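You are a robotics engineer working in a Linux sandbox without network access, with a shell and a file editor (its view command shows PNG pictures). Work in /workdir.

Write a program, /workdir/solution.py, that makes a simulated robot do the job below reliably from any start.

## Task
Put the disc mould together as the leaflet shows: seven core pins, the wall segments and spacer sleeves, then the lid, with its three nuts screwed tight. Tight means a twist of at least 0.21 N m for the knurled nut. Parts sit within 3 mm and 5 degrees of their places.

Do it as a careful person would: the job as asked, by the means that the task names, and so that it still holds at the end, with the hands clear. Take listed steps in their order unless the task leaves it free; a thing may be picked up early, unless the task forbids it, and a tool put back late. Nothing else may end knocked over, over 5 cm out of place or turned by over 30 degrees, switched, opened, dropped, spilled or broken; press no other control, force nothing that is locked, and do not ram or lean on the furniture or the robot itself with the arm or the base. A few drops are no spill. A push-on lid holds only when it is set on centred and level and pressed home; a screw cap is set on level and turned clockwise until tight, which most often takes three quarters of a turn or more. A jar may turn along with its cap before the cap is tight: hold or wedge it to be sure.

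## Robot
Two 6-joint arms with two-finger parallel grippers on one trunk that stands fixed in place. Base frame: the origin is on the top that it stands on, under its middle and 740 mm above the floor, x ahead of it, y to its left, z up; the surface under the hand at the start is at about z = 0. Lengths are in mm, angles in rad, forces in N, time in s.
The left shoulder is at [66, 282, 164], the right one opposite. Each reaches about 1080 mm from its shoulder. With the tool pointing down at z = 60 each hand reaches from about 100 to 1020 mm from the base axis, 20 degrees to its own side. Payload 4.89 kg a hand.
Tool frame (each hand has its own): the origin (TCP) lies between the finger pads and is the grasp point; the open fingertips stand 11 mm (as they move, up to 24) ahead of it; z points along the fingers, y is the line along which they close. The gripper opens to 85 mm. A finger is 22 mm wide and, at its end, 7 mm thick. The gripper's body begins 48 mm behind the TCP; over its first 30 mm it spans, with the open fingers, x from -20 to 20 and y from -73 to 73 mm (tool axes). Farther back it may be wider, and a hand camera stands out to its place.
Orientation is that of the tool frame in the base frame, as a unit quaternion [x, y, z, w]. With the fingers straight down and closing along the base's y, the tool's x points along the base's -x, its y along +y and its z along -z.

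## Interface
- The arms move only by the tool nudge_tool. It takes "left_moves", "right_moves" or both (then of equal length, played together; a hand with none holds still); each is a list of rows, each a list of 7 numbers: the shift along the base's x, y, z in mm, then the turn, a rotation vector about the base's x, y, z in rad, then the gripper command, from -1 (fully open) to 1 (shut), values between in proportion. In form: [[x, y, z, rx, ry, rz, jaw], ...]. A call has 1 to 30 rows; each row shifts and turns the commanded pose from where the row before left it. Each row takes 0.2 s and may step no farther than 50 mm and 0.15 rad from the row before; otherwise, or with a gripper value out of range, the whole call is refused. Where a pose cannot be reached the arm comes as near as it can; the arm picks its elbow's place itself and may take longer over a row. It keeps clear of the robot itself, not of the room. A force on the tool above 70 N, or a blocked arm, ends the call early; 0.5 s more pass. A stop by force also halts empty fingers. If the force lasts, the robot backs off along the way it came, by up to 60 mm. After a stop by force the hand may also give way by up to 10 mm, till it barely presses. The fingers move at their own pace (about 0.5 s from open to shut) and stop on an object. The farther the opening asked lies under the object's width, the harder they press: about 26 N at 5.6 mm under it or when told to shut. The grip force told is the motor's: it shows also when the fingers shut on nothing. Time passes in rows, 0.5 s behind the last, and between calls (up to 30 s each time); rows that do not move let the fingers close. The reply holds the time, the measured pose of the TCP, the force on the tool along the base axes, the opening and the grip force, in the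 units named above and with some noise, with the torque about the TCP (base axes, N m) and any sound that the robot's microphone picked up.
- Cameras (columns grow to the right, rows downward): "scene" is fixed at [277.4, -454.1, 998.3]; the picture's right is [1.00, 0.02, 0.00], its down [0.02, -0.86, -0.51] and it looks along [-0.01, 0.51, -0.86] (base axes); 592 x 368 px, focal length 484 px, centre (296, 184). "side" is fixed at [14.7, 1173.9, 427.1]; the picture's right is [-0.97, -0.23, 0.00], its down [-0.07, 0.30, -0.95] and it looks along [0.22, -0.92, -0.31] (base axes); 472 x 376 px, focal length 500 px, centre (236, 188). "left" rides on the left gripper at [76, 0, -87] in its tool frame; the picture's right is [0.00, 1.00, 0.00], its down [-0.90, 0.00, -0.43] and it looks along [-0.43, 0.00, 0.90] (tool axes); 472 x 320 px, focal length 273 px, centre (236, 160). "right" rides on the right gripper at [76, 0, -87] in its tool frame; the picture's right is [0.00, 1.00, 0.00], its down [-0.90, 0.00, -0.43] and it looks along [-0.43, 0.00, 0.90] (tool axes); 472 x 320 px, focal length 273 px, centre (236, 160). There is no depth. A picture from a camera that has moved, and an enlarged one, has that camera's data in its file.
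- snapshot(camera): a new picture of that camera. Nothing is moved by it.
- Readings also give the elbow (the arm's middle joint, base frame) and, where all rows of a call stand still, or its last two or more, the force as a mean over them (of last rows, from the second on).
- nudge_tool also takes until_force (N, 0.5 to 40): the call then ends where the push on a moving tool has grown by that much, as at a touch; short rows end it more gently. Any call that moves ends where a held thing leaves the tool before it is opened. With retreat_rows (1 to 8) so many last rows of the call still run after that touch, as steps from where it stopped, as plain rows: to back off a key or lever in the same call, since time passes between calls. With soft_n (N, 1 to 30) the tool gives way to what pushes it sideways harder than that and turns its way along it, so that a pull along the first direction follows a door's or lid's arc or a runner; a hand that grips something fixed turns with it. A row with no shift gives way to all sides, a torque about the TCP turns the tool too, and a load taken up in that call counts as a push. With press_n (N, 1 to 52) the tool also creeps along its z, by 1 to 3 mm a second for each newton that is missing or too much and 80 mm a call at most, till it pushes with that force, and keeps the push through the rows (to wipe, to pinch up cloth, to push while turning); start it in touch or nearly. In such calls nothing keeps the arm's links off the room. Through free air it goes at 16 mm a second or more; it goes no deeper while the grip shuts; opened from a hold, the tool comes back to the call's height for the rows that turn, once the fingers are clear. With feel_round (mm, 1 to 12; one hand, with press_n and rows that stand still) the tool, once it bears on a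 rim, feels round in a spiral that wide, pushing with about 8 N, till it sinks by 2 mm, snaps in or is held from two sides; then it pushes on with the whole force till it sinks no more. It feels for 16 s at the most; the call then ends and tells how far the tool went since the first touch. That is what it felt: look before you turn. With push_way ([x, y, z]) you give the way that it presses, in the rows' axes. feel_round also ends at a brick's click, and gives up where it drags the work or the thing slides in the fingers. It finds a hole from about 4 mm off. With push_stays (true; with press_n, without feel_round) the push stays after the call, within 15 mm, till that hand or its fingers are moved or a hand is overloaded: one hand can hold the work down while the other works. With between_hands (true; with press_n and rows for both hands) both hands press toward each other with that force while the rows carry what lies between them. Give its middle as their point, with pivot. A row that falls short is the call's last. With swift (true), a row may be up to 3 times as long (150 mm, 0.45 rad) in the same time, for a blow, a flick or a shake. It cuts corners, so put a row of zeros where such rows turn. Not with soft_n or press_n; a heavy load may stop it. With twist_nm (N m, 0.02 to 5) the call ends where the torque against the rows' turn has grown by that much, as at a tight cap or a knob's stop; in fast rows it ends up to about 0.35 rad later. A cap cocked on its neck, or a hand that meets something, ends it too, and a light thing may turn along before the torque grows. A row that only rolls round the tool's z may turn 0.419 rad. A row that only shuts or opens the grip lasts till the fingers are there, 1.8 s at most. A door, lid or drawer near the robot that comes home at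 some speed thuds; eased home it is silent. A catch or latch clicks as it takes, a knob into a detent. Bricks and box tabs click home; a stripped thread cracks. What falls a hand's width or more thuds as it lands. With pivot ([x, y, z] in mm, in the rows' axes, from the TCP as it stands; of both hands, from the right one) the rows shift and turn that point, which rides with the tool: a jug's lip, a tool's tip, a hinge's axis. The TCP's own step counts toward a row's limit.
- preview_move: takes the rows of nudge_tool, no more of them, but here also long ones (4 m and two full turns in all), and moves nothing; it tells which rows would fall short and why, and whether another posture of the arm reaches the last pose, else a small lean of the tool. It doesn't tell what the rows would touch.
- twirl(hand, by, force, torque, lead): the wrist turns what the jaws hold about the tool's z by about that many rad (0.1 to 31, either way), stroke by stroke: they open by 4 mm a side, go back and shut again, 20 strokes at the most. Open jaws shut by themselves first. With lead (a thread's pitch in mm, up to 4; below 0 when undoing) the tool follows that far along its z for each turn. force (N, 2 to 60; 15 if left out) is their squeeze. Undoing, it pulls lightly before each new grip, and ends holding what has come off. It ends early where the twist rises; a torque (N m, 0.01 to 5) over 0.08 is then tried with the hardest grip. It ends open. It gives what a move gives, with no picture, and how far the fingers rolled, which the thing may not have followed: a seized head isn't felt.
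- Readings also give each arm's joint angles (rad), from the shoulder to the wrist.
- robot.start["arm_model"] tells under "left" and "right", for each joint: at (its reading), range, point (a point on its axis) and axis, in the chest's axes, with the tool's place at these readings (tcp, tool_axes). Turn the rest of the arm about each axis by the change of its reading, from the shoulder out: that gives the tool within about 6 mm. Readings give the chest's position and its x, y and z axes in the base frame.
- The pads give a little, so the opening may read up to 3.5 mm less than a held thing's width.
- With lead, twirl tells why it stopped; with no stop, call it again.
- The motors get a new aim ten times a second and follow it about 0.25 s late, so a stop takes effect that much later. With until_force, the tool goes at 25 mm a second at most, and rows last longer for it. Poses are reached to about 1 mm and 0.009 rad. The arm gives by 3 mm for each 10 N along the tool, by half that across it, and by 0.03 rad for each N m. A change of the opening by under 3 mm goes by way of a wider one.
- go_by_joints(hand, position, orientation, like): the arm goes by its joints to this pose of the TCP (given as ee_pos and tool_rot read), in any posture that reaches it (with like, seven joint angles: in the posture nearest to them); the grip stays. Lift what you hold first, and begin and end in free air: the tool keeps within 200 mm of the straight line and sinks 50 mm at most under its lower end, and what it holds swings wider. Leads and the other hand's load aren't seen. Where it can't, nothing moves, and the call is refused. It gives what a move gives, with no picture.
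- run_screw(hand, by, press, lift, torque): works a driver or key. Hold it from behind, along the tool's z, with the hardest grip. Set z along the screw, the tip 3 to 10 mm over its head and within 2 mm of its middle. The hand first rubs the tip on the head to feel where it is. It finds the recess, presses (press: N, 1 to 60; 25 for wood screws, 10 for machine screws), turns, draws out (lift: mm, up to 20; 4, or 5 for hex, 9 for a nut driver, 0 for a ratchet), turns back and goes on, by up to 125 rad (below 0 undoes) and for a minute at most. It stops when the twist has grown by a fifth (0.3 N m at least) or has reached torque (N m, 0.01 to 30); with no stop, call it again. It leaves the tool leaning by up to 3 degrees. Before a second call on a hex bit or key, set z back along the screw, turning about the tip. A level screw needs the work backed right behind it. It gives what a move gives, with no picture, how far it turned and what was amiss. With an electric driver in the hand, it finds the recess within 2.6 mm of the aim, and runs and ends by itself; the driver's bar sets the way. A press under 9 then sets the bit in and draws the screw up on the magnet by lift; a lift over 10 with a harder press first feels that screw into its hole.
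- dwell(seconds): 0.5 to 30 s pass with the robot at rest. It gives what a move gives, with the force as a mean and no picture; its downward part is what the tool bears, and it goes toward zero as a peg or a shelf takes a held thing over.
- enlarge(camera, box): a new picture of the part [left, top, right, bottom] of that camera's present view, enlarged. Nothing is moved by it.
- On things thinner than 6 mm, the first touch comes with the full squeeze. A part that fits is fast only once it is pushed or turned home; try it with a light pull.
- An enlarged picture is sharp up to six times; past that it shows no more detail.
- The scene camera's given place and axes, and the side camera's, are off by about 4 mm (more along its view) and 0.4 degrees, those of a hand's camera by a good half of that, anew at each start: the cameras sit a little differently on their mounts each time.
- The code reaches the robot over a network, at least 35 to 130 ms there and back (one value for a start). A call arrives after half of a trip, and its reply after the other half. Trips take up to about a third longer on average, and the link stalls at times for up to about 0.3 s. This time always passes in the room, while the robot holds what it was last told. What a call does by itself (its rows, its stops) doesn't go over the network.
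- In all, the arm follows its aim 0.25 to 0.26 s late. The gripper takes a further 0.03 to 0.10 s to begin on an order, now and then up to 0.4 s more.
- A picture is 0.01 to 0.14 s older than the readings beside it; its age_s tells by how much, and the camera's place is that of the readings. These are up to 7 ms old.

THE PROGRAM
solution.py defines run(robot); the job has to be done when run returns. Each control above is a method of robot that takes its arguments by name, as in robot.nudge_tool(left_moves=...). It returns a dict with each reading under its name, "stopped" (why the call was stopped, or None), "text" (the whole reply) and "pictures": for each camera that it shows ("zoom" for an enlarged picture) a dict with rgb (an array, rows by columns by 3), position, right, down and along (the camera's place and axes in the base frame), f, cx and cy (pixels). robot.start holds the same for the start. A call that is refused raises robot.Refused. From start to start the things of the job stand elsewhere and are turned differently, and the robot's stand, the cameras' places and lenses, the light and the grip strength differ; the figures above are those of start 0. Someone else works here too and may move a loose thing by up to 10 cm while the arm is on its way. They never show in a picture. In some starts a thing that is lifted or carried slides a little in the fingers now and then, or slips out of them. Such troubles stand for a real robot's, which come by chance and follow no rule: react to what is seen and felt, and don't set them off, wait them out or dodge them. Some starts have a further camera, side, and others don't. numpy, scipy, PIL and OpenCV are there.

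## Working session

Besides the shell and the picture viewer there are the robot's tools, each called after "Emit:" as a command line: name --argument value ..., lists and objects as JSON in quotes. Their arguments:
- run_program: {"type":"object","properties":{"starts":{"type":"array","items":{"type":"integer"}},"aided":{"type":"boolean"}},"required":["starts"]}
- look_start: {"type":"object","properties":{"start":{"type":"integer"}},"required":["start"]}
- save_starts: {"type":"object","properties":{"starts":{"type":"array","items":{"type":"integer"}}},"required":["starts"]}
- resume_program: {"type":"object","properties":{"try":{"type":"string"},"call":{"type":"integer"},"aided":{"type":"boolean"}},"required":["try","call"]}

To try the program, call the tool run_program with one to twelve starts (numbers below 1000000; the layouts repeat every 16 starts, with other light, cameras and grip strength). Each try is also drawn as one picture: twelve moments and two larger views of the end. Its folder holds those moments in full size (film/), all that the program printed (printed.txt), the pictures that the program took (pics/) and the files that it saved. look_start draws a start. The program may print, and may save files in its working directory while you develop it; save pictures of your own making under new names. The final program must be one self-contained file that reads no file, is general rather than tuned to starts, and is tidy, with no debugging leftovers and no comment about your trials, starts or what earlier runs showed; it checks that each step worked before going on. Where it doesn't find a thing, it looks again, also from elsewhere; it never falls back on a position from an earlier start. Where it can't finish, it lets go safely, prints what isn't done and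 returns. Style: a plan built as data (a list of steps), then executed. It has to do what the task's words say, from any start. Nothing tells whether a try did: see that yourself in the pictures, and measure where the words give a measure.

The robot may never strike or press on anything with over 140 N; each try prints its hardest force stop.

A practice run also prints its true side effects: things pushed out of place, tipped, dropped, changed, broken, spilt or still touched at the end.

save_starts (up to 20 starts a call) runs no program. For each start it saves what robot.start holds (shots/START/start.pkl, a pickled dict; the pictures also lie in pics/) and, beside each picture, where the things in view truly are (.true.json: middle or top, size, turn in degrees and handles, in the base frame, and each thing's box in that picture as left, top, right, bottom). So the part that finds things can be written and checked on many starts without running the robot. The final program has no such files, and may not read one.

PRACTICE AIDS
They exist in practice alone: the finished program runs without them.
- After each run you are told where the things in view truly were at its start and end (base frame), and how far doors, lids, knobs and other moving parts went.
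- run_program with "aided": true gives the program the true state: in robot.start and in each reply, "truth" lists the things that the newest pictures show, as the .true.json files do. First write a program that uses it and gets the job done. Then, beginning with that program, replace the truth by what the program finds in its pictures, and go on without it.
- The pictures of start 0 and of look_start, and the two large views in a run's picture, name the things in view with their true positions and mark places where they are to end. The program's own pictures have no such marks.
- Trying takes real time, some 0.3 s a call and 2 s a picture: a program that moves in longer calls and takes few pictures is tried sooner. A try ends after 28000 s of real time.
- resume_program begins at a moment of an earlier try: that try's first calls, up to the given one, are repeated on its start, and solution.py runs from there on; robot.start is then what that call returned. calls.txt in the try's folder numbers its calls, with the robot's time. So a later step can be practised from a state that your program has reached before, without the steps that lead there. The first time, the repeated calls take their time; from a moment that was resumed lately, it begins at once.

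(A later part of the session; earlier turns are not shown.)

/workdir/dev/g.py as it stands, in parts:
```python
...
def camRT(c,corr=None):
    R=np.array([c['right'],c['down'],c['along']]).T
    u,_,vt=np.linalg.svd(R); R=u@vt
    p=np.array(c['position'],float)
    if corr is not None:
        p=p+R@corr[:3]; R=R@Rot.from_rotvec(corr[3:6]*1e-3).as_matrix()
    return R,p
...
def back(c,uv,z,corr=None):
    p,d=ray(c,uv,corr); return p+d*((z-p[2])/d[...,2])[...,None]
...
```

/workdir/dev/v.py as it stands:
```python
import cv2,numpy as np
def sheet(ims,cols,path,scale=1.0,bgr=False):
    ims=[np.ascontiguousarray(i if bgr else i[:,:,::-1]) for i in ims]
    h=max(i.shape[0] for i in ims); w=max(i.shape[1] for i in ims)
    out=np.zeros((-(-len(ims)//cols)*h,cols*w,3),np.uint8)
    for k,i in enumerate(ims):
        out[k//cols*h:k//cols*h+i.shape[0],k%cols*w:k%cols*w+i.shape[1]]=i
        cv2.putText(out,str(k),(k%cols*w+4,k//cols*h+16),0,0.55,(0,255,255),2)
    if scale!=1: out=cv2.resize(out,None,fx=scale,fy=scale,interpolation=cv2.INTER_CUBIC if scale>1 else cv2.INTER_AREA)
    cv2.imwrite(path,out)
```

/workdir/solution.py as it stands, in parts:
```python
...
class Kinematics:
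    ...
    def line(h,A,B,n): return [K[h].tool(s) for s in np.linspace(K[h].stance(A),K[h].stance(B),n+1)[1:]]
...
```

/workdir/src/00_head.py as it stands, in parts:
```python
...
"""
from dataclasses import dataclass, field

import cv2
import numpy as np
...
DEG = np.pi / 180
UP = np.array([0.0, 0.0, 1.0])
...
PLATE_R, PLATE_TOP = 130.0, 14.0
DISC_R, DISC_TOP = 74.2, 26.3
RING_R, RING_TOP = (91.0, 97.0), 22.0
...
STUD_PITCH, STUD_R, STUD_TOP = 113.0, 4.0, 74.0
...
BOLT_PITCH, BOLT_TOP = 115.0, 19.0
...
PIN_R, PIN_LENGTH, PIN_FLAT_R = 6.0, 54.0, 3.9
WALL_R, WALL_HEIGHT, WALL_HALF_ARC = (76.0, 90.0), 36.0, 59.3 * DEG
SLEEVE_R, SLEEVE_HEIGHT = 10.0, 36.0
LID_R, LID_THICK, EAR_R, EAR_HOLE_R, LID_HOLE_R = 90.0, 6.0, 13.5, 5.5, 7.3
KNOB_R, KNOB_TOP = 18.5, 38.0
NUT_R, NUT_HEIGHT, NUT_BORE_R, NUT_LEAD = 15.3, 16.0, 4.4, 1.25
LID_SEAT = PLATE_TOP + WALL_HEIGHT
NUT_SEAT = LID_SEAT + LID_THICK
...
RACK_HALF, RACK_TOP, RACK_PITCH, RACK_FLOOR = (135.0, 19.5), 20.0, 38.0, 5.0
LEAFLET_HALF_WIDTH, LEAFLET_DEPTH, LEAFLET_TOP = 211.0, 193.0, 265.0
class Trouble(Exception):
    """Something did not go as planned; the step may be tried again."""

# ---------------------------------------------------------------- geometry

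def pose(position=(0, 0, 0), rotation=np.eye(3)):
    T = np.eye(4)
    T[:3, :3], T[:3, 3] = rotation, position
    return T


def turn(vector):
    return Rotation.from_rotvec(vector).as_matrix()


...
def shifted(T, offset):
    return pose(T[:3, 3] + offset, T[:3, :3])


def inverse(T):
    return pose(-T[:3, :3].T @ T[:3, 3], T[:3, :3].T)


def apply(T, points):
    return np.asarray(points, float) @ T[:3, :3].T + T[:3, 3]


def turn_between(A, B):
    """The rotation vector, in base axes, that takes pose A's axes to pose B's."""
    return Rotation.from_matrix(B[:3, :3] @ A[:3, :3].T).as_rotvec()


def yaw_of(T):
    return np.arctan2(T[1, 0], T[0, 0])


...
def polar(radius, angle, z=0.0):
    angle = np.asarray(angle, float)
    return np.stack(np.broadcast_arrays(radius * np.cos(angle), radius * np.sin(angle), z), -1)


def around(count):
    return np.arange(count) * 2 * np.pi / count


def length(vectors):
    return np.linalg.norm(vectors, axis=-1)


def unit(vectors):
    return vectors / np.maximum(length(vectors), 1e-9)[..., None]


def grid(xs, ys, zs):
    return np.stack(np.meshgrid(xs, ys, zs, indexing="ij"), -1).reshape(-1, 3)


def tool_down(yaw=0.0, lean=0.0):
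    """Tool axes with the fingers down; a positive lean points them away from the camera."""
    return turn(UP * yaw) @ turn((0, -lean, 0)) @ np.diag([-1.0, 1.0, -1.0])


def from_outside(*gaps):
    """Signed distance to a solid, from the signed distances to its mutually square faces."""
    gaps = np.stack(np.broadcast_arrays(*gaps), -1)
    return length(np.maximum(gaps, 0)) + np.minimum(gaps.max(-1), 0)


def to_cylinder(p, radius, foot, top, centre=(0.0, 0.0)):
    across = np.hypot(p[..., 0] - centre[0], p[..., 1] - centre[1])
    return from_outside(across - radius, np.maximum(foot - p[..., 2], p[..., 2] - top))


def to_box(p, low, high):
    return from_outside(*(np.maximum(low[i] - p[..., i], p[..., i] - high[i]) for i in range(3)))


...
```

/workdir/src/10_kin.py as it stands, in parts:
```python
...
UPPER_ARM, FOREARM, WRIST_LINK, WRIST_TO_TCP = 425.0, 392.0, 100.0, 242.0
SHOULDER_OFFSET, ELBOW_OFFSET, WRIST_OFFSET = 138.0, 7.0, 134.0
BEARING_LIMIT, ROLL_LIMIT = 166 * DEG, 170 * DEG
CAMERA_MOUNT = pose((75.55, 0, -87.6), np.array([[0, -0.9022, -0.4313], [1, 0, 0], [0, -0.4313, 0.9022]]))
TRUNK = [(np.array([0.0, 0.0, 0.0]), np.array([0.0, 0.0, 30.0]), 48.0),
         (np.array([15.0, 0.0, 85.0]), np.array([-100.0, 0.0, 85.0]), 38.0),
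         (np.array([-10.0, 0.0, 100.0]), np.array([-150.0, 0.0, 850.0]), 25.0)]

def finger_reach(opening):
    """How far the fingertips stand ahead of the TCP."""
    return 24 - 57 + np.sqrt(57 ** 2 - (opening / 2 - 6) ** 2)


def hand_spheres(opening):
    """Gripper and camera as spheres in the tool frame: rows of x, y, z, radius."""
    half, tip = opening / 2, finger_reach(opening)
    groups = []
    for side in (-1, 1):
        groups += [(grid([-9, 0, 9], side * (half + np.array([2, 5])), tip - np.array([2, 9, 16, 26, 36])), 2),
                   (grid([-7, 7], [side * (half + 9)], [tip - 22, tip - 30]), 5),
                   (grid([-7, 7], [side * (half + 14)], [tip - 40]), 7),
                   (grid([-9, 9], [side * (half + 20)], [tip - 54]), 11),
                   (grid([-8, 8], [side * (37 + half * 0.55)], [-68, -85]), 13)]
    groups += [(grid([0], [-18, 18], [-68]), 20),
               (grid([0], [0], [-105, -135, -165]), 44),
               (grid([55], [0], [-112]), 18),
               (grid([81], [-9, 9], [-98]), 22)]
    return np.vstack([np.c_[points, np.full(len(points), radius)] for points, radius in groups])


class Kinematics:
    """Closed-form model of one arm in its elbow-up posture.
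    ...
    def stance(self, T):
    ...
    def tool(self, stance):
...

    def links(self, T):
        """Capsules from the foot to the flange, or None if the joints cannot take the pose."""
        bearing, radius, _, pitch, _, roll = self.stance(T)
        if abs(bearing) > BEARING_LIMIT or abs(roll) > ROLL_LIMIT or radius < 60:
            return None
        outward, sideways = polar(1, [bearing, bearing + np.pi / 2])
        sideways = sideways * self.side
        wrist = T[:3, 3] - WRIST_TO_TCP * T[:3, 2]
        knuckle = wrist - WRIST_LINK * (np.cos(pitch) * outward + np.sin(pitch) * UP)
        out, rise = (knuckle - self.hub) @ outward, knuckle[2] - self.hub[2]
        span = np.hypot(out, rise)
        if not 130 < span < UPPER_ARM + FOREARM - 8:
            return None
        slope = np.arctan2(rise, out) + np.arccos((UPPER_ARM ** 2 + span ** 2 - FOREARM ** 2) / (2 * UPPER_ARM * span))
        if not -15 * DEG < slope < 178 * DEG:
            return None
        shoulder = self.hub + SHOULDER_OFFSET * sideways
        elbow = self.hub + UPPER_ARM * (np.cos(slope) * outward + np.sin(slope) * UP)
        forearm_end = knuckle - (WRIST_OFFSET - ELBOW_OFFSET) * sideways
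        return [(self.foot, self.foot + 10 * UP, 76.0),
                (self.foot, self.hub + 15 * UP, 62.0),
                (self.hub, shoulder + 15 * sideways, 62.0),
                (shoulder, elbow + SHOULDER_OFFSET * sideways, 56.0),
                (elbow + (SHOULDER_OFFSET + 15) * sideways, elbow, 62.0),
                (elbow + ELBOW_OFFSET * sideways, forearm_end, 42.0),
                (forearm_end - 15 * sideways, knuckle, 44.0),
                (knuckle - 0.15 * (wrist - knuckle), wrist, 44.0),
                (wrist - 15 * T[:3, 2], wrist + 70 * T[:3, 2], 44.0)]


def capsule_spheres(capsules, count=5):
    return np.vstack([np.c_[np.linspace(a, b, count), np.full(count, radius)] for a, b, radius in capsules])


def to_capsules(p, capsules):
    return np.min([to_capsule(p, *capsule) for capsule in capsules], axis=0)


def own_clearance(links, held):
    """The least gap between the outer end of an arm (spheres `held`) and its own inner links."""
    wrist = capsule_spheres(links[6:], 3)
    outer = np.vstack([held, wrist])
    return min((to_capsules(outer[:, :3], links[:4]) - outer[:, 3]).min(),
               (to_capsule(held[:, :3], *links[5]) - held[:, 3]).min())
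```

View /workdir/dev/a.png

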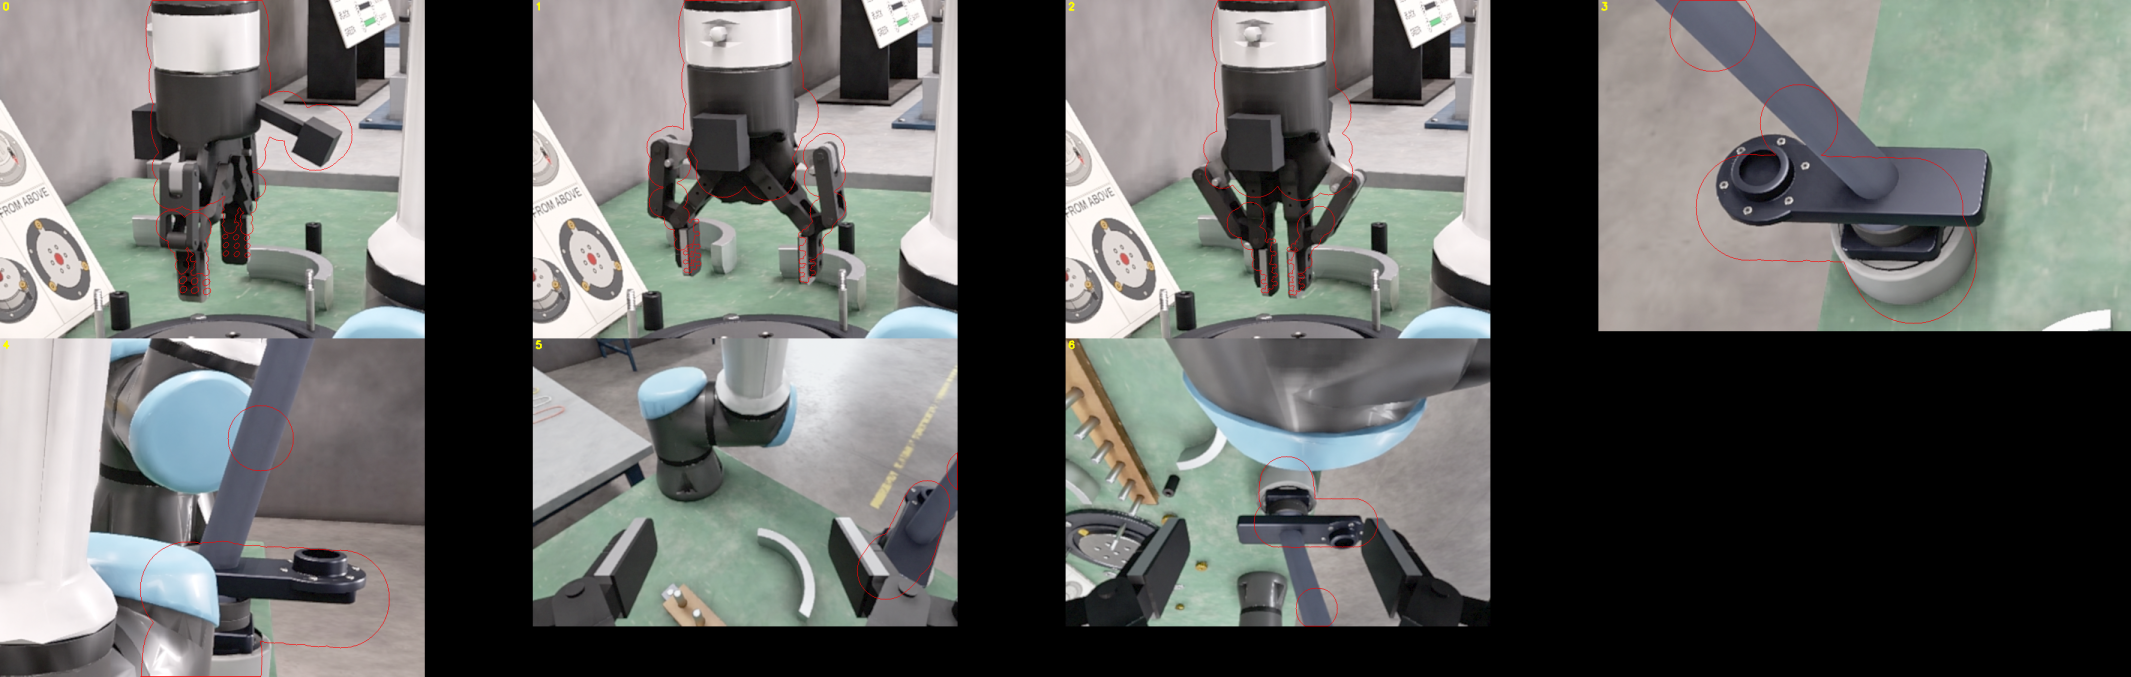

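```bash
cd /workdir
cat > dev/a2.py <<'E'
import sys,pickle,glob; sys.path.insert(0,'dev')
exec(open('src/00_head.py').read()+open('src/10_kin.py').read())
from g import camRT
np.set_printoptions(precision=2,suppress=True,linewidth=200)
L=pickle.load(open('runs/005_start0/log.pkl','rb'))
for h in('left','right'):
    A=[];b=[]
    for tag,hh,_,r,c in L:
        if hh!=h or r is None or h+'_ee_pos' not in r: continue
        R,p=camRT(c); T=pose(p,R)@inverse(CAMERA_MOUNT)
        d=np.array(r[h+'_ee_pos'])-T[:3,3]
        if length(d)>5: continue
        A.append(np.c_[np.eye(3),T[:3,:3]]); b.append(d)
        rot=turn_between(T,pose((0,0,0),Rotation.from_quat(r[h+'_tool_rot']).as_matrix()))
        if len(A)<7: print(h,d,rot*1e3,np.round(yaw_of(T)/DEG))
    if A:
        A=np.vstack(A);b=np.concatenate(b); x=np.linalg.lstsq(A,b,rcond=None)[0]; print(h,x,np.std(A@x-b),len(b)/3)
for s in range(16):
    st=pickle.load(open(f'shots/{s}/start.pkl','rb')); o=[]
    for h in('left','right'):
        R,p=camRT(st['pictures'][h]); T=pose(p,R)@inverse(CAMERA_MOUNT); o+= [np.array(st[h+'_ee_pos']),np.array(st[h+'_ee_pos'])-T[:3,3]]
    print(s,*o,round(st['pictures']['left']['f']),st['chest position'],st['arm_model']['left']['point'][0])
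print(st['arm_model']['left']['range'])
E
python dev/a2.py
```

```text
left [ 1.13  0.35 -0.35] [-0.7  -1.13  0.37] 180.0
left [ 1.12  0.35 -0.35] [-0.7  -1.03  0.37] 180.0
left [ 0.19  0.48 -0.04] [ 0.67 -1.46 -0.66] -180.0
left [ 0.2   0.48 -0.02] [ 0.67 -1.6  -0.66] -180.0
left [0.22 0.47 0.  ] [ 0.63 -1.89 -0.7 ] -180.0
left [0.22 0.47 0.  ] [ 0.58 -1.89 -0.7 ] -180.0
left [ 0.57  0.42 -0.91 -0.24 -0.07 -0.86] 0.1716914241098018 32.0
right [ 0.31  0.25 -0.07] [-0.49 -1.68 -0.5 ] 180.0
right [ 0.31  0.23 -0.07] [-0.69 -1.68 -0.4 ] 180.0
right [-0.47  0.05  0.17] [ 0.9   0.56 -0.64] -135.0
right [0.25 0.27 0.35] [-0.24 -1.64 -0.4 ] 180.0
right [0.15 0.26 0.35] [-0.34 -1.64 -0.45] 180.0
right [0.21 0.41 0.1 ] [-0.35 -2.33  1.99] -180.0
right [ 0.16 -0.57  0.08 -0.06  0.88 -0.09] 0.104224781945181 7.0
0 [471.6 303.5 326.9] [ 0.54  0.37 -0.21] [ 577.  -243.   271.7] [-0.28  0.03  0.36] 273 [-0.1, -0.0, 164.1] [60.0, 420.0, 0.0]
1 [385.6 -46.5 325.5] [0.53 0.14 0.26] [ 172.4 -812.1  348.5] [ 0.61 -0.18  0.23] 273 [-0.1, -0.0, 164.1] [60.0, 420.0, 0.0]
2 [559.7  38.9 323.7] [ 0.62 -0.91 -0.04] [ 518.5 -395.8  295.2] [0.29 0.43 0.34] 273 [-0.1, 0.0, 164.0] [60.0, 420.0, 0.0]
3 [387.1 -34.7 329.6] [0.26 0.44 0.01] [ 303.1 -775.3  342.5] [-0.07 -0.04  0.19] 273 [0.0, -0.1, 163.9] [60.0, 420.0, 0.0]
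4 [559.4  43.7 313.5] [-0.54 -0.06 -0.09] [ 633.1 -445.2  306.4] [ 0.06 -0.61  0.11] 273 [-0.1, 0.2, 164.1] [60.0, 420.0, 0.0]
5 [388.3 -10.7 366.1] [-0.22  0.36  0.12] [ 523.4 -529.6  350.2] [ 0.05 -0.25  0.1 ] 273 [-0.0, 0.1, 164.0] [60.0, 420.0, 0.0]
6 [579.6 198.3 302.4] [-0.54  0.54  0.02] [ 475.6 -297.   329.9] [-0.14 -0.24  0.02] 273 [-0.1, -0.0, 164.0] [60.0, 420.0, 0.0]
7 [560.9  15.4 307.3] [ 0.15 -0.97  0.08] [ 526.5 -556.7  323.5] [ 0.45 -0.39  0.1 ] 273 [-0.1, -0.0, 164.1] [60.0, 420.0, 0.0]
8 [559.7 -36.8 323.6] [-0.07  0.69 -0.33] [ 207.5 -922.7  308.6] [-0.16 -0.48 -0.03] 273 [-0.1, 0.1, 163.9] [60.0, 420.0, 0.0]
9 [387.7 -24.  367.4] [-0.68  0.14 -0.34] [ 403.3 -440.2  343.3] [-0.14 -0.4  -0.11] 273 [0.0, -0.0, 164.0] [60.0, 420.0, 0.0]
10 [386.5 -36.6 343.1] [ 0.71  0.3  -0.08] [ 315.7 -788.4  310. ] [-0.16  0.38  0.06] 273 [-0.1, -0.0, 164.0] [60.0, 420.0, 0.0]
11 [557.5 -63.6 305.8] [ 0.38  1.11 -0.29] [ 207.8 -914.5  372.1] [-0.42  0.21 -0.09] 273 [-0.1, 0.0, 164.0] [60.0, 420.0, 0.0]
12 [550.7 107.4 326.9] [-0.38  0.47 -0.02] [ 624.  -494.5  318.1] [-0.26 -0.28 -0.01] 273 [-0.0, -0.2, 164.0] [60.0, 420.0, 0.0]
13 [557.6  62.  326.1] [ 0.48 -0.62  0.02] [ 477.8 -293.9  326. ] [0.63 0.03 0.18] 273 [-0.0, -0.2, 163.9] [60.0, 420.0, 0.0]
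14 [641.2  90.2 269.2] [-0.39 -0.19 -0.25] [ 546.5 -418.4  368.1] [ 0.11 -0.45  0.25] 273 [-0.1, -0.1, 164.0] [60.0, 420.0, 0.0]
15 [380.9 -75.2 354.6] [0.04 0.62 0.19] [ 297.9 -771.7  278.2] [ 0.04 -0.06  0.29] 273 [0.1, -0.1, 163.9] [60.0, 420.0, 0.0]
[[-2.96706, 2.96706], [-1.65806, 1.95477], [0.0, 0.0], [0.03491, 2.86234], [-1.15192, 4.76475], [-2.96706, 2.96706], [-3.05433, 3.05433]]
```

```bash
cd /workdir && python - <<'E'
s=open('src/10_kin.py').read()
s=s.replace("""         (np.array([15.0, 0.0, 85.0]), np.array([-100.0, 0.0, 85.0]), 38.0),""","""         (np.array([25.0, 0.0, 90.0]), np.array([-100.0, 0.0, 90.0]), 38.0),""")
s=s.replace("""               (grid([55], [0], [-112]), 18),""","""               (grid([-38], [-9, 9], [-95, -116]), 17),
               (grid([55], [0], [-112]), 18),""")
s=s.replace("def hand_spheres(opening):","@lru_cache(maxsize=None)\ndef hand_spheres(opening):")
open('src/10_kin.py','w').write(s)
s=open('src/00_head.py').read()
s=s.replace("from dataclasses import dataclass, field\n","from dataclasses import dataclass, field\nfrom functools import lru_cache\n")
s=s.replace('''# ---------------------------------------------------------------- geometry
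''','''class Dropped(Trouble):
    """The held part has left the fingers."""


# ---------------------------------------------------------------- geometry
''')
s=s.replace('''def turn_between(A, B):''','''def apply_to_spheres(T, spheres):
    return np.c_[apply(T, spheres[:, :3]), spheres[:, 3]]


def spheres_at(points, radius):
    return np.c_[points, np.full(len(points), radius)]


def between(A, B, share):
    return pose(A[:3, 3] + share * (B[:3, 3] - A[:3, 3]), turn(share * turn_between(A, B)) @ A[:3, :3])


def turn_between(A, B):''')
open('src/00_head.py','w').write(s)
s=open('src/10_kin.py').read()
s=s.replace("np.vstack([np.c_[points, np.full(len(points), radius)] for points, radius in groups])","np.vstack([spheres_at(points, radius) for points, radius in groups])")
s=s.replace("np.vstack([np.c_[np.linspace(a, b, count), np.full(count, radius)] for a, b, radius in capsules])","np.vstack([spheres_at(np.linspace(a, b, count), radius) for a, b, radius in capsules])")
open('src/10_kin.py','w').write(s)
E
cat > src/20_room.py <<'E'


# ---------------------------------------------------------------- the things on the bench

def to_pin(p):
    return to_cylinder(p, PIN_R, 0, PIN_LENGTH)


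def to_sleeve(p):
    return to_cylinder(p, SLEEVE_R, 0, SLEEVE_HEIGHT)


def to_nut(p):
    return np.minimum(to_cylinder(p, NUT_R, NUT_COLLAR_HEIGHT, NUT_HEIGHT), to_cylinder(p, NUT_COLLAR_R, 0, NUT_HEIGHT))


def to_segment(p):
    radius, angle = np.hypot(p[..., 0], p[..., 1]), np.abs(np.arctan2(p[..., 1], p[..., 0]))
    return from_outside(np.maximum(WALL_R[0] - radius, radius - WALL_R[1]),
                        np.maximum(-p[..., 2], p[..., 2] - WALL_HEIGHT),
                        radius * np.sin(np.clip(angle - WALL_HALF_ARC, -np.pi / 2, np.pi / 2)))


def to_lid(p):
    ears = [to_cylinder(p, EAR_R, 0, LID_THICK, polar(radius, angle))
            for angle in STUD_ANGLES for radius in (STUD_PITCH - EAR_R, STUD_PITCH)]
    return np.min(ears + [to_cylinder(p, LID_R, 0, LID_THICK), to_cylinder(p, KNOB_R, 0, KNOB_TOP)], axis=0)


def to_mould(p):
    studs = [to_cylinder(p, STUD_R, 0, STUD_TOP, polar(STUD_PITCH, angle)) for angle in STUD_ANGLES]
    bolts = [to_cylinder(p, 9, 0, BOLT_TOP, polar(BOLT_PITCH, angle + 60 * DEG)) for angle in STUD_ANGLES]
    steps = [to_cylinder(p, radius, 0, top)
             for radius, top in ((PLATE_R, PLATE_TOP), (RING_R[1], RING_TOP), (DISC_R, DISC_TOP))]
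    return np.min(studs + bolts + steps, axis=0)


def to_rack(p):
    return to_box(p, (-RACK_HALF[0], -RACK_HALF[1], 0), (*RACK_HALF, RACK_TOP))


def to_leaflet(p):
    """The leaning board and all under it; the origin is the middle of its front edge, x points back."""
    slope = p @ unit(np.array([-LEAFLET_TOP, 0, LEAFLET_DEPTH])) - 6
    return np.maximum(slope, to_box(p, (-6, -LEAFLET_HALF_WIDTH, 0), (LEAFLET_DEPTH, LEAFLET_HALF_WIDTH, LEAFLET_TOP)))


def to_unseen(p):
    """Stands for whatever may be on the bench until it has been looked at."""
    return p[..., 2] - LEAFLET_TOP


# For each kind: the signed distance to it, and how far it extends from its origin.
SOLIDS = {"pin": (to_pin, 55), "sleeve": (to_sleeve, 38), "nut": (to_nut, 23), "segment": (to_segment, 97),
          "lid": (to_lid, 128), "mould": (to_mould, 140), "rack": (to_rack, 138), "leaflet": (to_leaflet, 390),
          "unseen": (to_unseen, np.inf)}

# Spheres that stand for a part while it is carried.
BULK = {"pin": spheres_at(grid([0], [0], np.linspace(6, 48, 5)), PIN_R),
        "sleeve": spheres_at(grid([0], [0], [10, 18, 26]), SLEEVE_R),
        "nut": spheres_at(polar(8, around(6), 8), 8),
        "segment": spheres_at(np.vstack([polar(83, np.linspace(-55, 55, 13) * DEG, z) for z in (7, 29)]), 7),
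        "lid": spheres_at(np.vstack([polar(radius, around(count), 4)
                                     for radius, count in ((40, 8), (86, 24), (105, 3), (122, 3))]), 4)}


@dataclass(eq=False)
class Thing:
    kind: str
    pose: np.ndarray
    placed: bool = False

    @property
    def middle(self):
        return apply(self.pose, BULK[self.kind][:, :3].mean(0) if self.kind in BULK else np.zeros(3))

    def distance(self, points):
        return SOLIDS[self.kind][0](apply(inverse(self.pose), points))


@dataclass
class Room:
    wall: float
    things: list = field(default_factory=list)

    def all(self, kind):
        return [thing for thing in self.things if thing.kind == kind]

    def loose(self, kind):
        return [thing for thing in self.all(kind) if not thing.placed]

    def to_things(self, points, without=(), horizon=120.0):
        gap = np.full(len(points), horizon)
        for thing in self.things:
            near = length(points - thing.pose[:3, 3]) < SOLIDS[thing.kind][1] + horizon
            if thing not in without and near.any():
                gap[near] = np.minimum(gap[near], thing.distance(points[near]))
        return gap

    def gaps(self, spheres, without=()):
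        """The free space around each sphere: to the things, the bench and the wall behind it."""
        points = spheres[:, :3]
        return np.min([self.to_things(points, without), points[:, 2], self.wall - points[:, 0]], axis=0) - spheres[:, 3]
E
cat > src/30_arm.py <<'E'


# ---------------------------------------------------------------- moving an arm

FULL_OPENING = 85.0
ROW_SHIFT, ROW_TURN, ROWS_A_CALL = 46.0, 0.138, 30
TRAVEL_GAP = 25.0
BODY_GAP = 7.0                                  # more than the fingers need
OWN_GAP, OTHER_GAP, TRUNK_GAP = 18.0, 22.0, 4.0  # nearer than this the robot refuses to go


def row_size(A, B):
    return max(length(B[:3, 3] - A[:3, 3]) / ROW_SHIFT, length(turn_between(A, B)) / ROW_TURN)


def eased(leg, pace=1.0):
    """Poses for the rows along leg(share), as runs that each start and end gently."""
    shares = np.linspace(0, 1, 25)
    poses = [leg(share) for share in shares]
    covered = np.cumsum([0] + [row_size(A, B) + 1e-9 for A, B in zip(poses, poses[1:])])
    marks = np.linspace(0, covered[-1], int(covered[-1] / (23 * pace)) + 2)
    runs = []
    for start, end in zip(marks, marks[1:]):
        steps = np.zeros(0)
        while steps.sum() < end - start:
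            rank = np.arange(len(steps) + 1)
            steps = np.minimum(0.15 + 0.25 * np.minimum(rank, rank[::-1]), pace)
        reached = start + np.cumsum(steps) * (end - start) / steps.sum()
        runs.append([leg(share) for share in np.interp(reached, covered, shares)])
    return runs


class Arm:
    """One arm with its gripper. `aim` mirrors the robot's commanded pose, `pose` is the measured one."""

    def __init__(self, robot, name, room):
        self.robot, self.name, self.room = robot, name, room
        self.kinematics = Kinematics(robot.start["arm_model"][name]["point"][0], robot.start["chest position"][2])
        self.other = None
        self.held, self.in_hand = None, None
        self.opening = FULL_OPENING
        self.camera_fix, self.calibrated = np.eye(4), False
        self.read(robot.start)
        self.aim = self.pose

    def read(self, reply):
        self.pose = pose(reply[f"{self.name}_ee_pos"], Rotation.from_quat(reply[f"{self.name}_tool_rot"]).as_matrix())
        self.force = np.array(reply[f"{self.name}_contact_force"])
        self.width = reply[f"{self.name}_width"]

    # ---- what is in the way

    def outline(self, T=None):
        """The whole arm as capsules."""
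        T = self.aim if T is None else T
        hand = [(apply(T, a), apply(T, b), radius) for a, b, radius in HAND_CAPSULES]
        return (self.kinematics.links(T, strict=False)) + hand

    def robot_gap(self, T, hand, other_at=None):
        """The free space between this arm and the rest of the robot, beyond what the robot insists on."""
        links = self.kinematics.links(T)
        if links is None:
            return -np.inf
        moving = np.vstack([hand, capsule_spheres(links[2:])])
        return min(own_clearance(links, hand) - OWN_GAP,
                   (to_capsules(moving[:, :3], TRUNK) - moving[:, 3]).min() - TRUNK_GAP,
                   (to_capsules(moving[:, :3], self.other.outline(other_at)) - moving[:, 3]).min() - OTHER_GAP)

    def room_gap(self, T, opening, without=()):
        """The free space between the hand and wrist and the room."""
        links = self.kinematics.links(T)
        if links is None:
            return -np.inf
        spheres = np.vstack([apply_to_spheres(T, hand_spheres(opening)), capsule_spheres(links[5:])])
        return (self.room.gaps(spheres, without) - BODY_GAP * (spheres[:, 3] > 12)).min()

    def travel_gap(self, T):
        opening = round(self.width)
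        load = apply_to_spheres(T @ self.in_hand, BULK[self.held.kind]) if self.held else np.zeros((0, 4))
        hand = np.vstack([apply_to_spheres(T, hand_spheres(opening)), load])
        return min(self.robot_gap(T, hand), self.room_gap(T, opening), self.room.gaps(load).min(initial=np.inf))

    # ---- finding a way

    def leg(self, a, b):
        return lambda share: self.kinematics.tool(a + share * (b - a))

    def detours(self, start, goal):
        """Lists of stances to pass through, the plain ones first."""
        def moved(stance, radius=np.inf, height=-np.inf):
            return np.r_[stance[0], min(stance[1], radius), max(stance[2], height), stance[3:]]

        yield []
        for radius in (np.inf, 560, 450):
            for height in (110, 135, 160, 200, 260, 330, 400):
                yield [moved(start, height=height), moved(goal, height=height)]
                yield [moved(start, radius, height), moved(goal, radius, height)]
        dice = np.random.default_rng(0)
        for _ in range(150):
            ends = [end + dice.normal(size=6) * (0.15, 70, 0, 0.15, 0.15, 0.3) for end in (start, goal)]
            yield [moved(end, dice.uniform(450, 900), dice.uniform(100, 420)) for end in ends]

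    def find_way(self, goal):
        """Legs from the aim to the goal that keep clear; near their ends they may be as close as the ends are."""
        ends = [(T, self.travel_gap(T) - 2) for T in (self.aim, goal)]
        first, last = self.kinematics.stance(self.aim), self.kinematics.stance(goal)

        def clear(T):
            return self.travel_gap(T) >= min([TRAVEL_GAP] + [gap + 5 * row_size(T, end) for end, gap in ends])

        for stances in self.detours(first, last) if np.isfinite(ends[1][1]) else ():
            stances = [first, *stances, last]
            legs = [self.leg(a, b) for a, b in zip(stances, stances[1:]) if np.abs(a - b).max() > 1e-6]
            poses = [leg(share) for leg in legs for share in np.linspace(0, 1, int(2.5 * row_size(leg(0), leg(1))) + 3)]
            if all(clear(T) for offset in (4, 0, 2, 6, 1, 3, 5, 7) for T in poses[offset::8]):
                return legs
        raise Trouble(f"no clear way for the {self.name} arm")

    def rows(self, poses, opening=None):
        jaw = 1 - 2 * (self.opening if opening is None else opening) / FULL_OPENING
        return {f"{self.name}_moves": [[*map(float, np.r_[B[:3, 3] - A[:3, 3], turn_between(A, B)]), jaw]
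                                       for A, B in zip([self.aim, *poses], poses)]}

    def reaches(self, T, opening):
        """Ask the robot whether the straight move from the aim to T stays in reach."""
        poses = [between(self.aim, T, share) for share in (0.25, 0.5, 0.75, 1)]
        return "fall short" not in self.robot.preview_move(**self.rows(poses, opening))["text"]

    # ---- moving

    def send(self, poses, **options):
        """Run one call through these poses; True if a touch that was asked for ended it."""
        start = self.aim
        reply = self.robot.nudge_tool(**self.rows(poses), **options)
        self.read(reply)
        self.aim = poses[-1]
        stopped = reply["stopped"] or ""
        touched = "as much as was asked" in stopped
        if touched:
            way = poses[-1][:3, 3] - start[:3, 3]
            self.aim = between(start, poses[-1], (self.pose[:3, 3] - start[:3, 3]) @ way / (way @ way))
        elif stopped:
            self.aim = self.pose
        if self.held and ("left the tool" in stopped or self.width < GRIP_WIDTH[self.held.kind] - 6):
            raise Dropped(f"a {self.held.kind} slipped out of the {self.name} hand")
        if stopped and not touched and "left the tool" not in stopped:
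            raise Trouble(f"the {self.name} arm was stopped: {stopped}")
        return touched

    def follow(self, legs, pace=1.0):
        poses = []
        for run in (run for leg in legs for run in eased(leg, pace)):
            if len(poses) + len(run) > ROWS_A_CALL:
                self.send(poses)
                poses = []
            poses = poses + run
        if poses:
            self.send(poses)
        if length(self.pose[:3, 3] - self.aim[:3, 3]) > 8 or length(turn_between(self.pose, self.aim)) > 0.06:
            raise Trouble(f"the {self.name} arm fell short")

    def travel(self, goal):
        self.follow(self.find_way(goal))

    def slide(self, goal, pace=0.5):
        """Go in a straight line."""
        start = self.aim
        self.follow([lambda share: between(start, goal, share)], pace)

    def creep(self, goal, force, step=5.0):
        """Go slowly in a straight line; True if a touch ended it."""
        count = int(np.clip(np.ceil(length(goal[:3, 3] - self.aim[:3, 3]) / step), 1, ROWS_A_CALL))
        return self.send([between(self.aim, goal, (i + 1) / count) for i in range(count)], until_force=force)

    def set_opening(self, opening):
        if opening != self.opening:
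            self.opening = opening
            self.send([self.aim])

    # ---- looking

    def view(self, points=None):
        """A picture from the hand's camera, enlarged on the given points if there are any."""
        camera = self.robot.start["pictures"][self.name]
        if points is None:
            picture = self.robot.snapshot(camera=self.name)["pictures"][self.name]
        else:
            whole = View(camera, self.pose @ CAMERA_MOUNT @ self.camera_fix)
            picture = self.robot.enlarge(camera=self.name, box=whole.box_around(points))["pictures"]["zoom"]
        given = camera_pose(picture)
        return View(picture, given @ self.camera_fix, given @ inverse(CAMERA_MOUNT), self.width,
                    self.outline()[:-len(HAND_CAPSULES)] + self.other.outline() + TRUNK)
E
python - <<'E'
s=open('/workdir/src/10_kin.py').read()
s=s.replace('''    def links(self, T):
        """Capsules from the foot to the flange, or None if the joints cannot take the pose."""
        bearing, radius, _, pitch, _, roll = self.stance(T)
        if abs(bearing) > BEARING_LIMIT or abs(roll) > ROLL_LIMIT or radius < 60:
            return None
''','''    def links(self, T, strict=True):
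        """Capsules from the foot to the flange; if strict, None where the joints cannot take the pose."""
        bearing, radius, _, pitch, _, roll = self.stance(T)
''')
s=s.replace('''        if not 130 < span < UPPER_ARM + FOREARM - 8:
            return None
        slope = np.arctan2(rise, out) + np.arccos((UPPER_ARM ** 2 + span ** 2 - FOREARM ** 2) / (2 * UPPER_ARM * span))
        if not -15 * DEG < slope < 178 * DEG:
            return None
''','''        bend = (UPPER_ARM ** 2 + span ** 2 - FOREARM ** 2) / (2 * UPPER_ARM * span)
        slope = np.arctan2(rise, out) + np.arccos(np.clip(bend, -1, 1))
        if strict and not (abs(bearing) < BEARING_LIMIT and abs(roll) < ROLL_LIMIT and radius > 60
                           and 130 < span < UPPER_ARM + FOREARM - 8 and -15 * DEG < slope < 178 * DEG):
            return None
''')
s=s.replace('''def finger_reach''','''def finger_reach''')
s=s.replace('''TRUNK = [(np''','''HAND_CAPSULES = [((0, 0, -170), (0, 0, -80), 50.0), ((0, -45, -45), (0, 45, -45), 35.0),
                 ((0, -42, 0), (0, 42, 0), 20.0), ((0, 0, -110), (81, 0, -98), 30.0)]
TRUNK = [(np''')
open('/workdir/src/10_kin.py','w').write(s)
s=open('/workdir/src/00_head.py').read()
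s=s.replace("LID_SEAT =","NUT_COLLAR_R, NUT_COLLAR_HEIGHT = 9.0, 6.0\nGRIP_WIDTH = {\"pin\": 12.0, \"segment\": 15.0, \"sleeve\": 20.0, \"lid\": 37.3, \"nut\": 30.2}\nLID_SEAT =")
open('/workdir/src/00_head.py','w').write(s)
E
cat > src/25_view.py <<'E'


# ---------------------------------------------------------------- pictures

def camera_pose(picture):
    axes = np.array([picture["right"], picture["down"], picture["along"]], float).T
    return pose(picture["position"], Rotation.from_matrix(axes).as_matrix())


@dataclass(eq=False)
class View:
    """A picture, its camera's pose, and where the robot stood when it was taken."""
    picture: dict
    camera: np.ndarray
    tool: np.ndarray = None
    opening: float = FULL_OPENING
    robot: list = ()

    @property
    def size(self):
        return np.array(self.picture["rgb"].shape[1::-1])

    def project(self, points, camera=None):
        """Column and row of points; those behind the camera land far outside the picture."""
        local = apply(inverse(self.camera if camera is None else camera), points)
        centre = np.array([self.picture["cx"], self.picture["cy"]]) - 0.5
        return centre + self.picture["f"] * local[..., :2] / np.maximum(local[..., 2:], 1e-3)

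    def on_level(self, pixels, height):
        """Where the rays through these pixels meet a level plane."""
        offset = (np.asarray(pixels) + 0.5 - (self.picture["cx"], self.picture["cy"])) / self.picture["f"]
        rays = np.concatenate([offset, np.ones_like(offset[..., :1])], -1) @ self.camera[:3, :3].T
        return self.camera[:3, 3] + rays * (height - self.camera[2, 3]) / np.minimum(rays[..., 2:], -1e-6)

    def box_around(self, points):
        """A box of the picture's own proportions that holds the points, for enlarging."""
        pixels = np.clip(self.project(points), 0, self.size)
        low, high = pixels.min(0), pixels.max(0)
        extent = np.round(self.size * np.clip(((high - low + 6) / self.size).max(), 1 / 6, 1))
        corner = np.round(np.clip((low + high - extent) / 2, 0, self.size - extent))
        return [int(value) for value in np.r_[corner, corner + extent]]
E
sed -i '/^FULL_OPENING = 85.0$/d' src/30_arm.py && sed -i 's/^BEARING_LIMIT, ROLL_LIMIT/FULL_OPENING = 85.0\nBEARING_LIMIT, ROLL_LIMIT/' src/10_kin.py
cat > dev/build.sh <<'E'
#!/bin/bash
# dev/build.sh            -> final solution.py
# dev/build.sh x.py ...   -> src + the given dev files
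cd /workdir; cat src/*.py "$@" > solution.py; python -m py_compile solution.py
E
chmod +x dev/build.sh
cat > dev/lib.py <<'E'
import sys,glob,pickle,time,os; sys.path.insert(0,'/workdir/dev')
exec(''.join(open(f).read() for f in sorted(glob.glob('/workdir/src/*.py'))))
from v import sheet
np.set_printoptions(precision=2,suppress=True,linewidth=200)
def latest(s,name='log.pkl'): return sorted(glob.glob(f'/workdir/runs/*_start{s}/{name}'))[-1]
def views_of(rec): return [View(**d) for d in rec]
E
python - <<'E'
import sys; sys.path.insert(0,'/workdir/dev')
from lib import *
import json
ims=[]
for s in (1,5,9,12,14,15):
    st=pickle.load(open(f'/workdir/shots/{s}/start.pkl','rb')); ims.append(st['pictures']['scene']['rgb'])
sheet(ims,3,'/workdir/dev/a.png')
print(open(glob.glob('/workdir/shots/12/pics/*scene.true.json')[0]).read()[:900])
E
```

```text
{"time_s": 0.0, "things": [{"name": "core pin", "centre": [255.0, -36.0, 32.0], "size": [12.0, 12.0, 54.0], "yaw": 90.0, "tilt": 0, "foot_top_z": [5.0, 59.0], "box": [330, 115, 335, 128]}, {"name": "core pin", "centre": [255.0, -74.0, 32.0], "size": [12.0, 12.0, 54.0], "yaw": 90.0, "tilt": 0, "foot_top_z": [5.0, 59.0], "box": [334, 108, 338, 120]}, {"name": "core pin", "centre": [255.0, -112.0, 32.0], "size": [12.0, 12.0, 54.0], "yaw": 90.0, "tilt": 0, "foot_top_z": [5.0, 59.0], "box": [337, 101, 341, 113]}, {"name": "core pin", "centre": [255.0, -150.0, 32.0], "size": [12.0, 12.0, 54.0], "yaw": 90.0, "tilt": 0, "foot_top_z": [5.0, 59.0], "box": [340, 94, 344, 106]}, {"name": "core pin", "centre": [255.0, -188.0, 32.0], "size": [12.0, 12.0, 54.0], "yaw": 90.0, "tilt": 0, "foot_top_z": [5.0, 59.0], "box": [343, 88, 347, 100]}, {"name": "core pin", "centre": [255.0, -226.0, 32.0], "size": 
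```

View /workdir/dev/a.png

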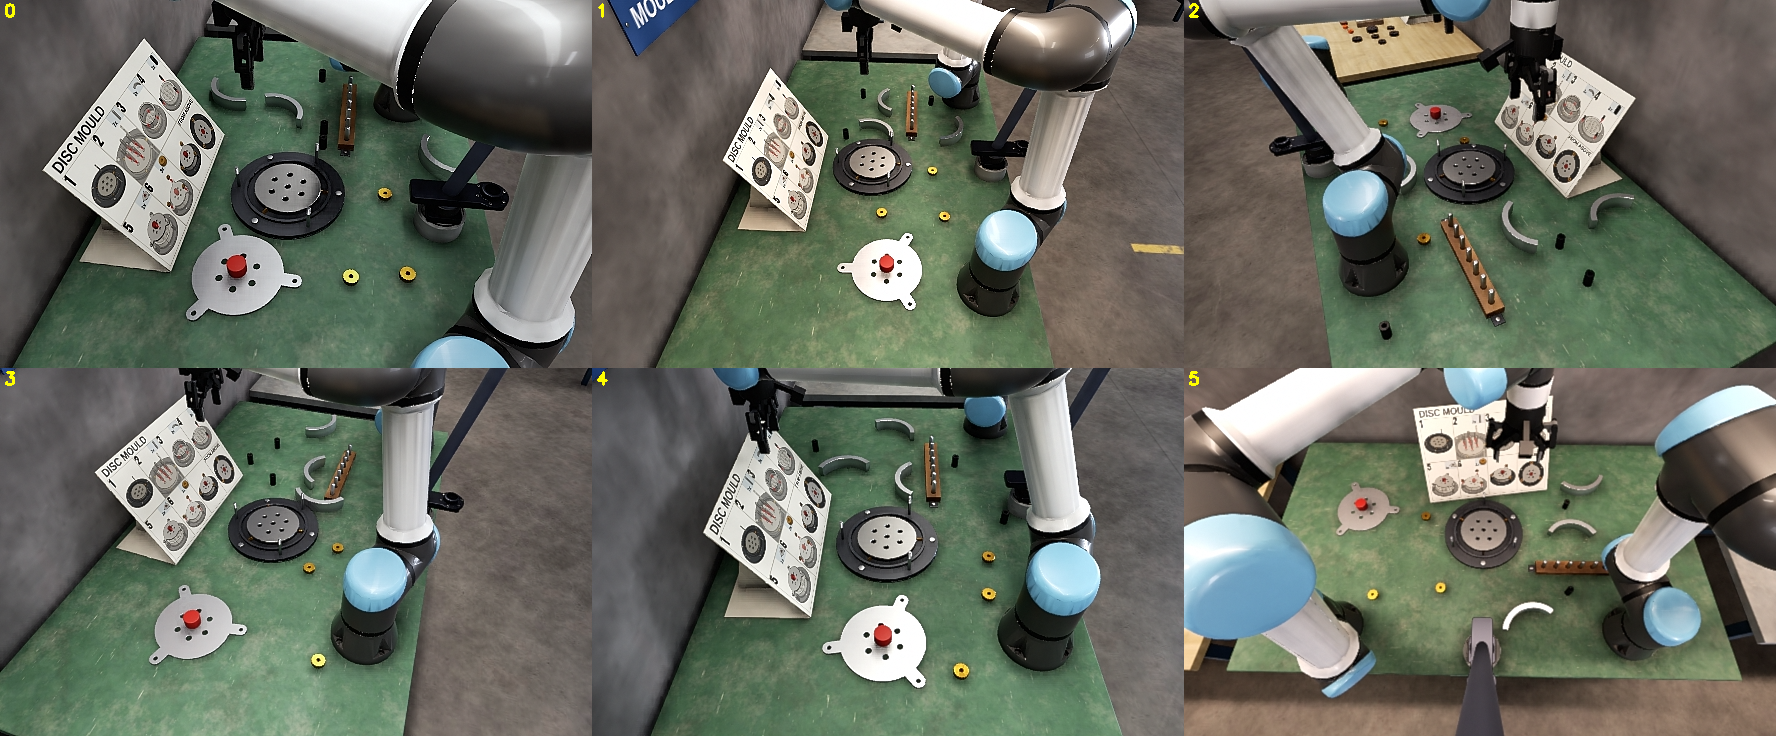

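```bash
cd /workdir && cat >> src/25_view.py <<'E'


def greenness(rgb):
    red, green, blue = np.moveaxis(cv2.GaussianBlur(rgb.astype(np.float32), (0, 0), 0.6), -1, 0)
    return (green - np.maximum(red, blue)) / (red + green + blue + 30)


def find_wall(picture):
    """The wall stands where the green bench top ends."""
    view = View(picture, camera_pose(picture))
    green = greenness(picture["rgb"])
    mask = cv2.erode((green > 0.4 * np.percentile(green, 90)).astype(np.uint8), np.ones((3, 3)))
    _, labels, stats, _ = cv2.connectedComponentsWithStats(mask)
    bench = labels == 1 + stats[1:, cv2.CC_STAT_AREA].argmax()
    return np.percentile(view.on_level(np.argwhere(bench)[:, ::-1], 0)[:, 0], 99.7)
E
cat > dev/rec.py <<'E'


# ---- dev recorder
import pickle, builtins, traceback
REC = []
TRUTH = {}
LOG = open('log.txt', 'w')
NOW = [0.0]
def note(*a):
    LOG.write(f'{NOW[0]:6.1f} {NCALL[0]:4d} ' + ' '.join(str(np.round(x, 2)) if isinstance(x, (np.ndarray, float)) else str(x) for x in a) + '\n'); LOG.flush()
NCALL = [0]
class Spy:
    def __init__(self, robot):
        self._r = robot; self.start = robot.start; self.Refused = robot.Refused
    def __getattr__(self, name):
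        f = getattr(self._r, name)
        def call(**k):
            NCALL[0] += 1
            r = f(**k)
            if 'time' in r: NOW[0] = r['time']
            if 'truth' in r: TRUTH['now'] = r['truth']
            if r.get('heard'): note('HEARD', r['heard'])
            if r.get('stopped') and 'as much as was asked' not in r['stopped']: note('STOP', name, r['stopped'][:150])
            return r
        return call
_view = Arm.view
def _spy_view(self, *a, **k):
    v = _view(self, *a, **k)
    import inspect
    REC.append(dict(view=dict(vars(v)), arm=self.name, fn=[f.function for f in inspect.stack()[1:4]], t=NOW[0], call=NCALL[0], truth=TRUTH.pop('now', None),
                    held=self.held and self.held.kind, in_hand=self.in_hand, fix=self.camera_fix, ee=self.pose, wall=self.room.wall,
                    things=[(t.kind, t.pose.copy(), t.placed) for t in self.room.things]))
    return v
Arm.view = _spy_view
_run = run
def run(robot):
    np.set_printoptions(precision=2, suppress=True, linewidth=200)
    try: _run(Spy(robot))
    except Exception: note(traceback.format_exc()); print(traceback.format_exc()[-400:])
    finally: pickle.dump(REC, open('log.pkl', 'wb'))
E
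cat > dev/t_survey.py <<'E'

def run(robot):
    room = Room(find_wall(robot.start["pictures"]["scene"]), [Thing("unseen", np.eye(4))])
    left, right = Arm(robot, "left", room), Arm(robot, "right", room)
    left.other, right.other = right, left
    def park(a): a.travel(a.kinematics.tool([-a.kinematics.side * 155 * DEG, 400, 380, 0, 0, 0]))
    for a in (left, right): a.slide(shifted(a.aim, UP * max(380 - a.aim[2, 3], 1)), 1)
    for a in (left, right):
        park(a.other); side = -a.kinematics.side
        for y in (90, 300, 510):
            a.travel(pose((330, side * y, 480), tool_down(side * 90 * DEG, -10 * DEG))); a.view()
        for y in (560, 150):
            a.travel(pose((380, side * y, 420), tool_down(side * 170 * DEG, 0 * DEG))); a.view()
    note(room.wall)
E
python - <<'E'
import sys; sys.path.insert(0,'/workdir/dev')
from lib import *
for s in range(16):
    st=pickle.load(open(f'/workdir/shots/{s}/start.pkl','rb')); print(round(find_wall(st['pictures']['scene'])),end=' ')
E
cat > dev/fake.py <<'E'
# kinematic stand-in for the robot, to check planning code offline
from lib import *
class Fake:
    class Refused(Exception): pass
    def __init__(s,n):
        s.start=pickle.load(open(f'/workdir/shots/{n}/start.pkl','rb')); s.r=dict(s.start); s.t=0
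        s.T={h:pose(s.r[h+'_ee_pos'],Rotation.from_quat(s.r[h+'_tool_rot']).as_matrix()) for h in('left','right')}
    def nudge_tool(s,**k):
        for h in s.T:
            rows=k.get(h+'_moves')
            if rows is None: continue
            assert 1<=len(rows)<=30
            for r in rows:
                assert length(np.array(r[:3]))<=50 and length(np.array(r[3:6]))<=.15,r
                s.T[h]=pose(s.T[h][:3,3]+r[:3],turn(r[3:6])@s.T[h][:3,:3])
            s.t+=.5+.2*len(rows); s.r[h+'_ee_pos']=s.T[h][:3,3]; s.r[h+'_tool_rot']=Rotation.from_matrix(s.T[h][:3,:3]).as_quat()
        return dict(s.r,stopped=None,time=s.t)
    def snapshot(s,camera): return s.start
    def preview_move(s,**k): return {'text':'every row is in reach'}
if __name__=='__main__':
    exec(open(sys.argv[1]).read()); note=lambda *a:None
    for n in range(16):
        f=Fake(n); t=time.time()
        try: run(f)
        except Trouble as e: print(e)
        print(n,round(f.t),round(time.time()-t,1),end=' | ')
E
python dev/fake.py dev/t_survey.py
```

```text
775 729 788 727 793 787 786 781 767 773 780 769 777 780 780 773 0 75 1.1 | 1 71 1.1 | 2 74 1.1 | 3 71 1.0 | 4 74 1.1 | 5 71 1.2 | 6 74 1.1 | 7 72 1.1 | 8 72 1.1 | 9 71 1.1 | 10 72 1.1 | 11 71 1.1 | 12 74 1.1 | 13 74 1.1 | 14 74 1.1 | 15 72 1.0 | 
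```

```bash
cd /workdir && dev/build.sh dev/t_survey.py dev/rec.py
```

```text
(no output)
```

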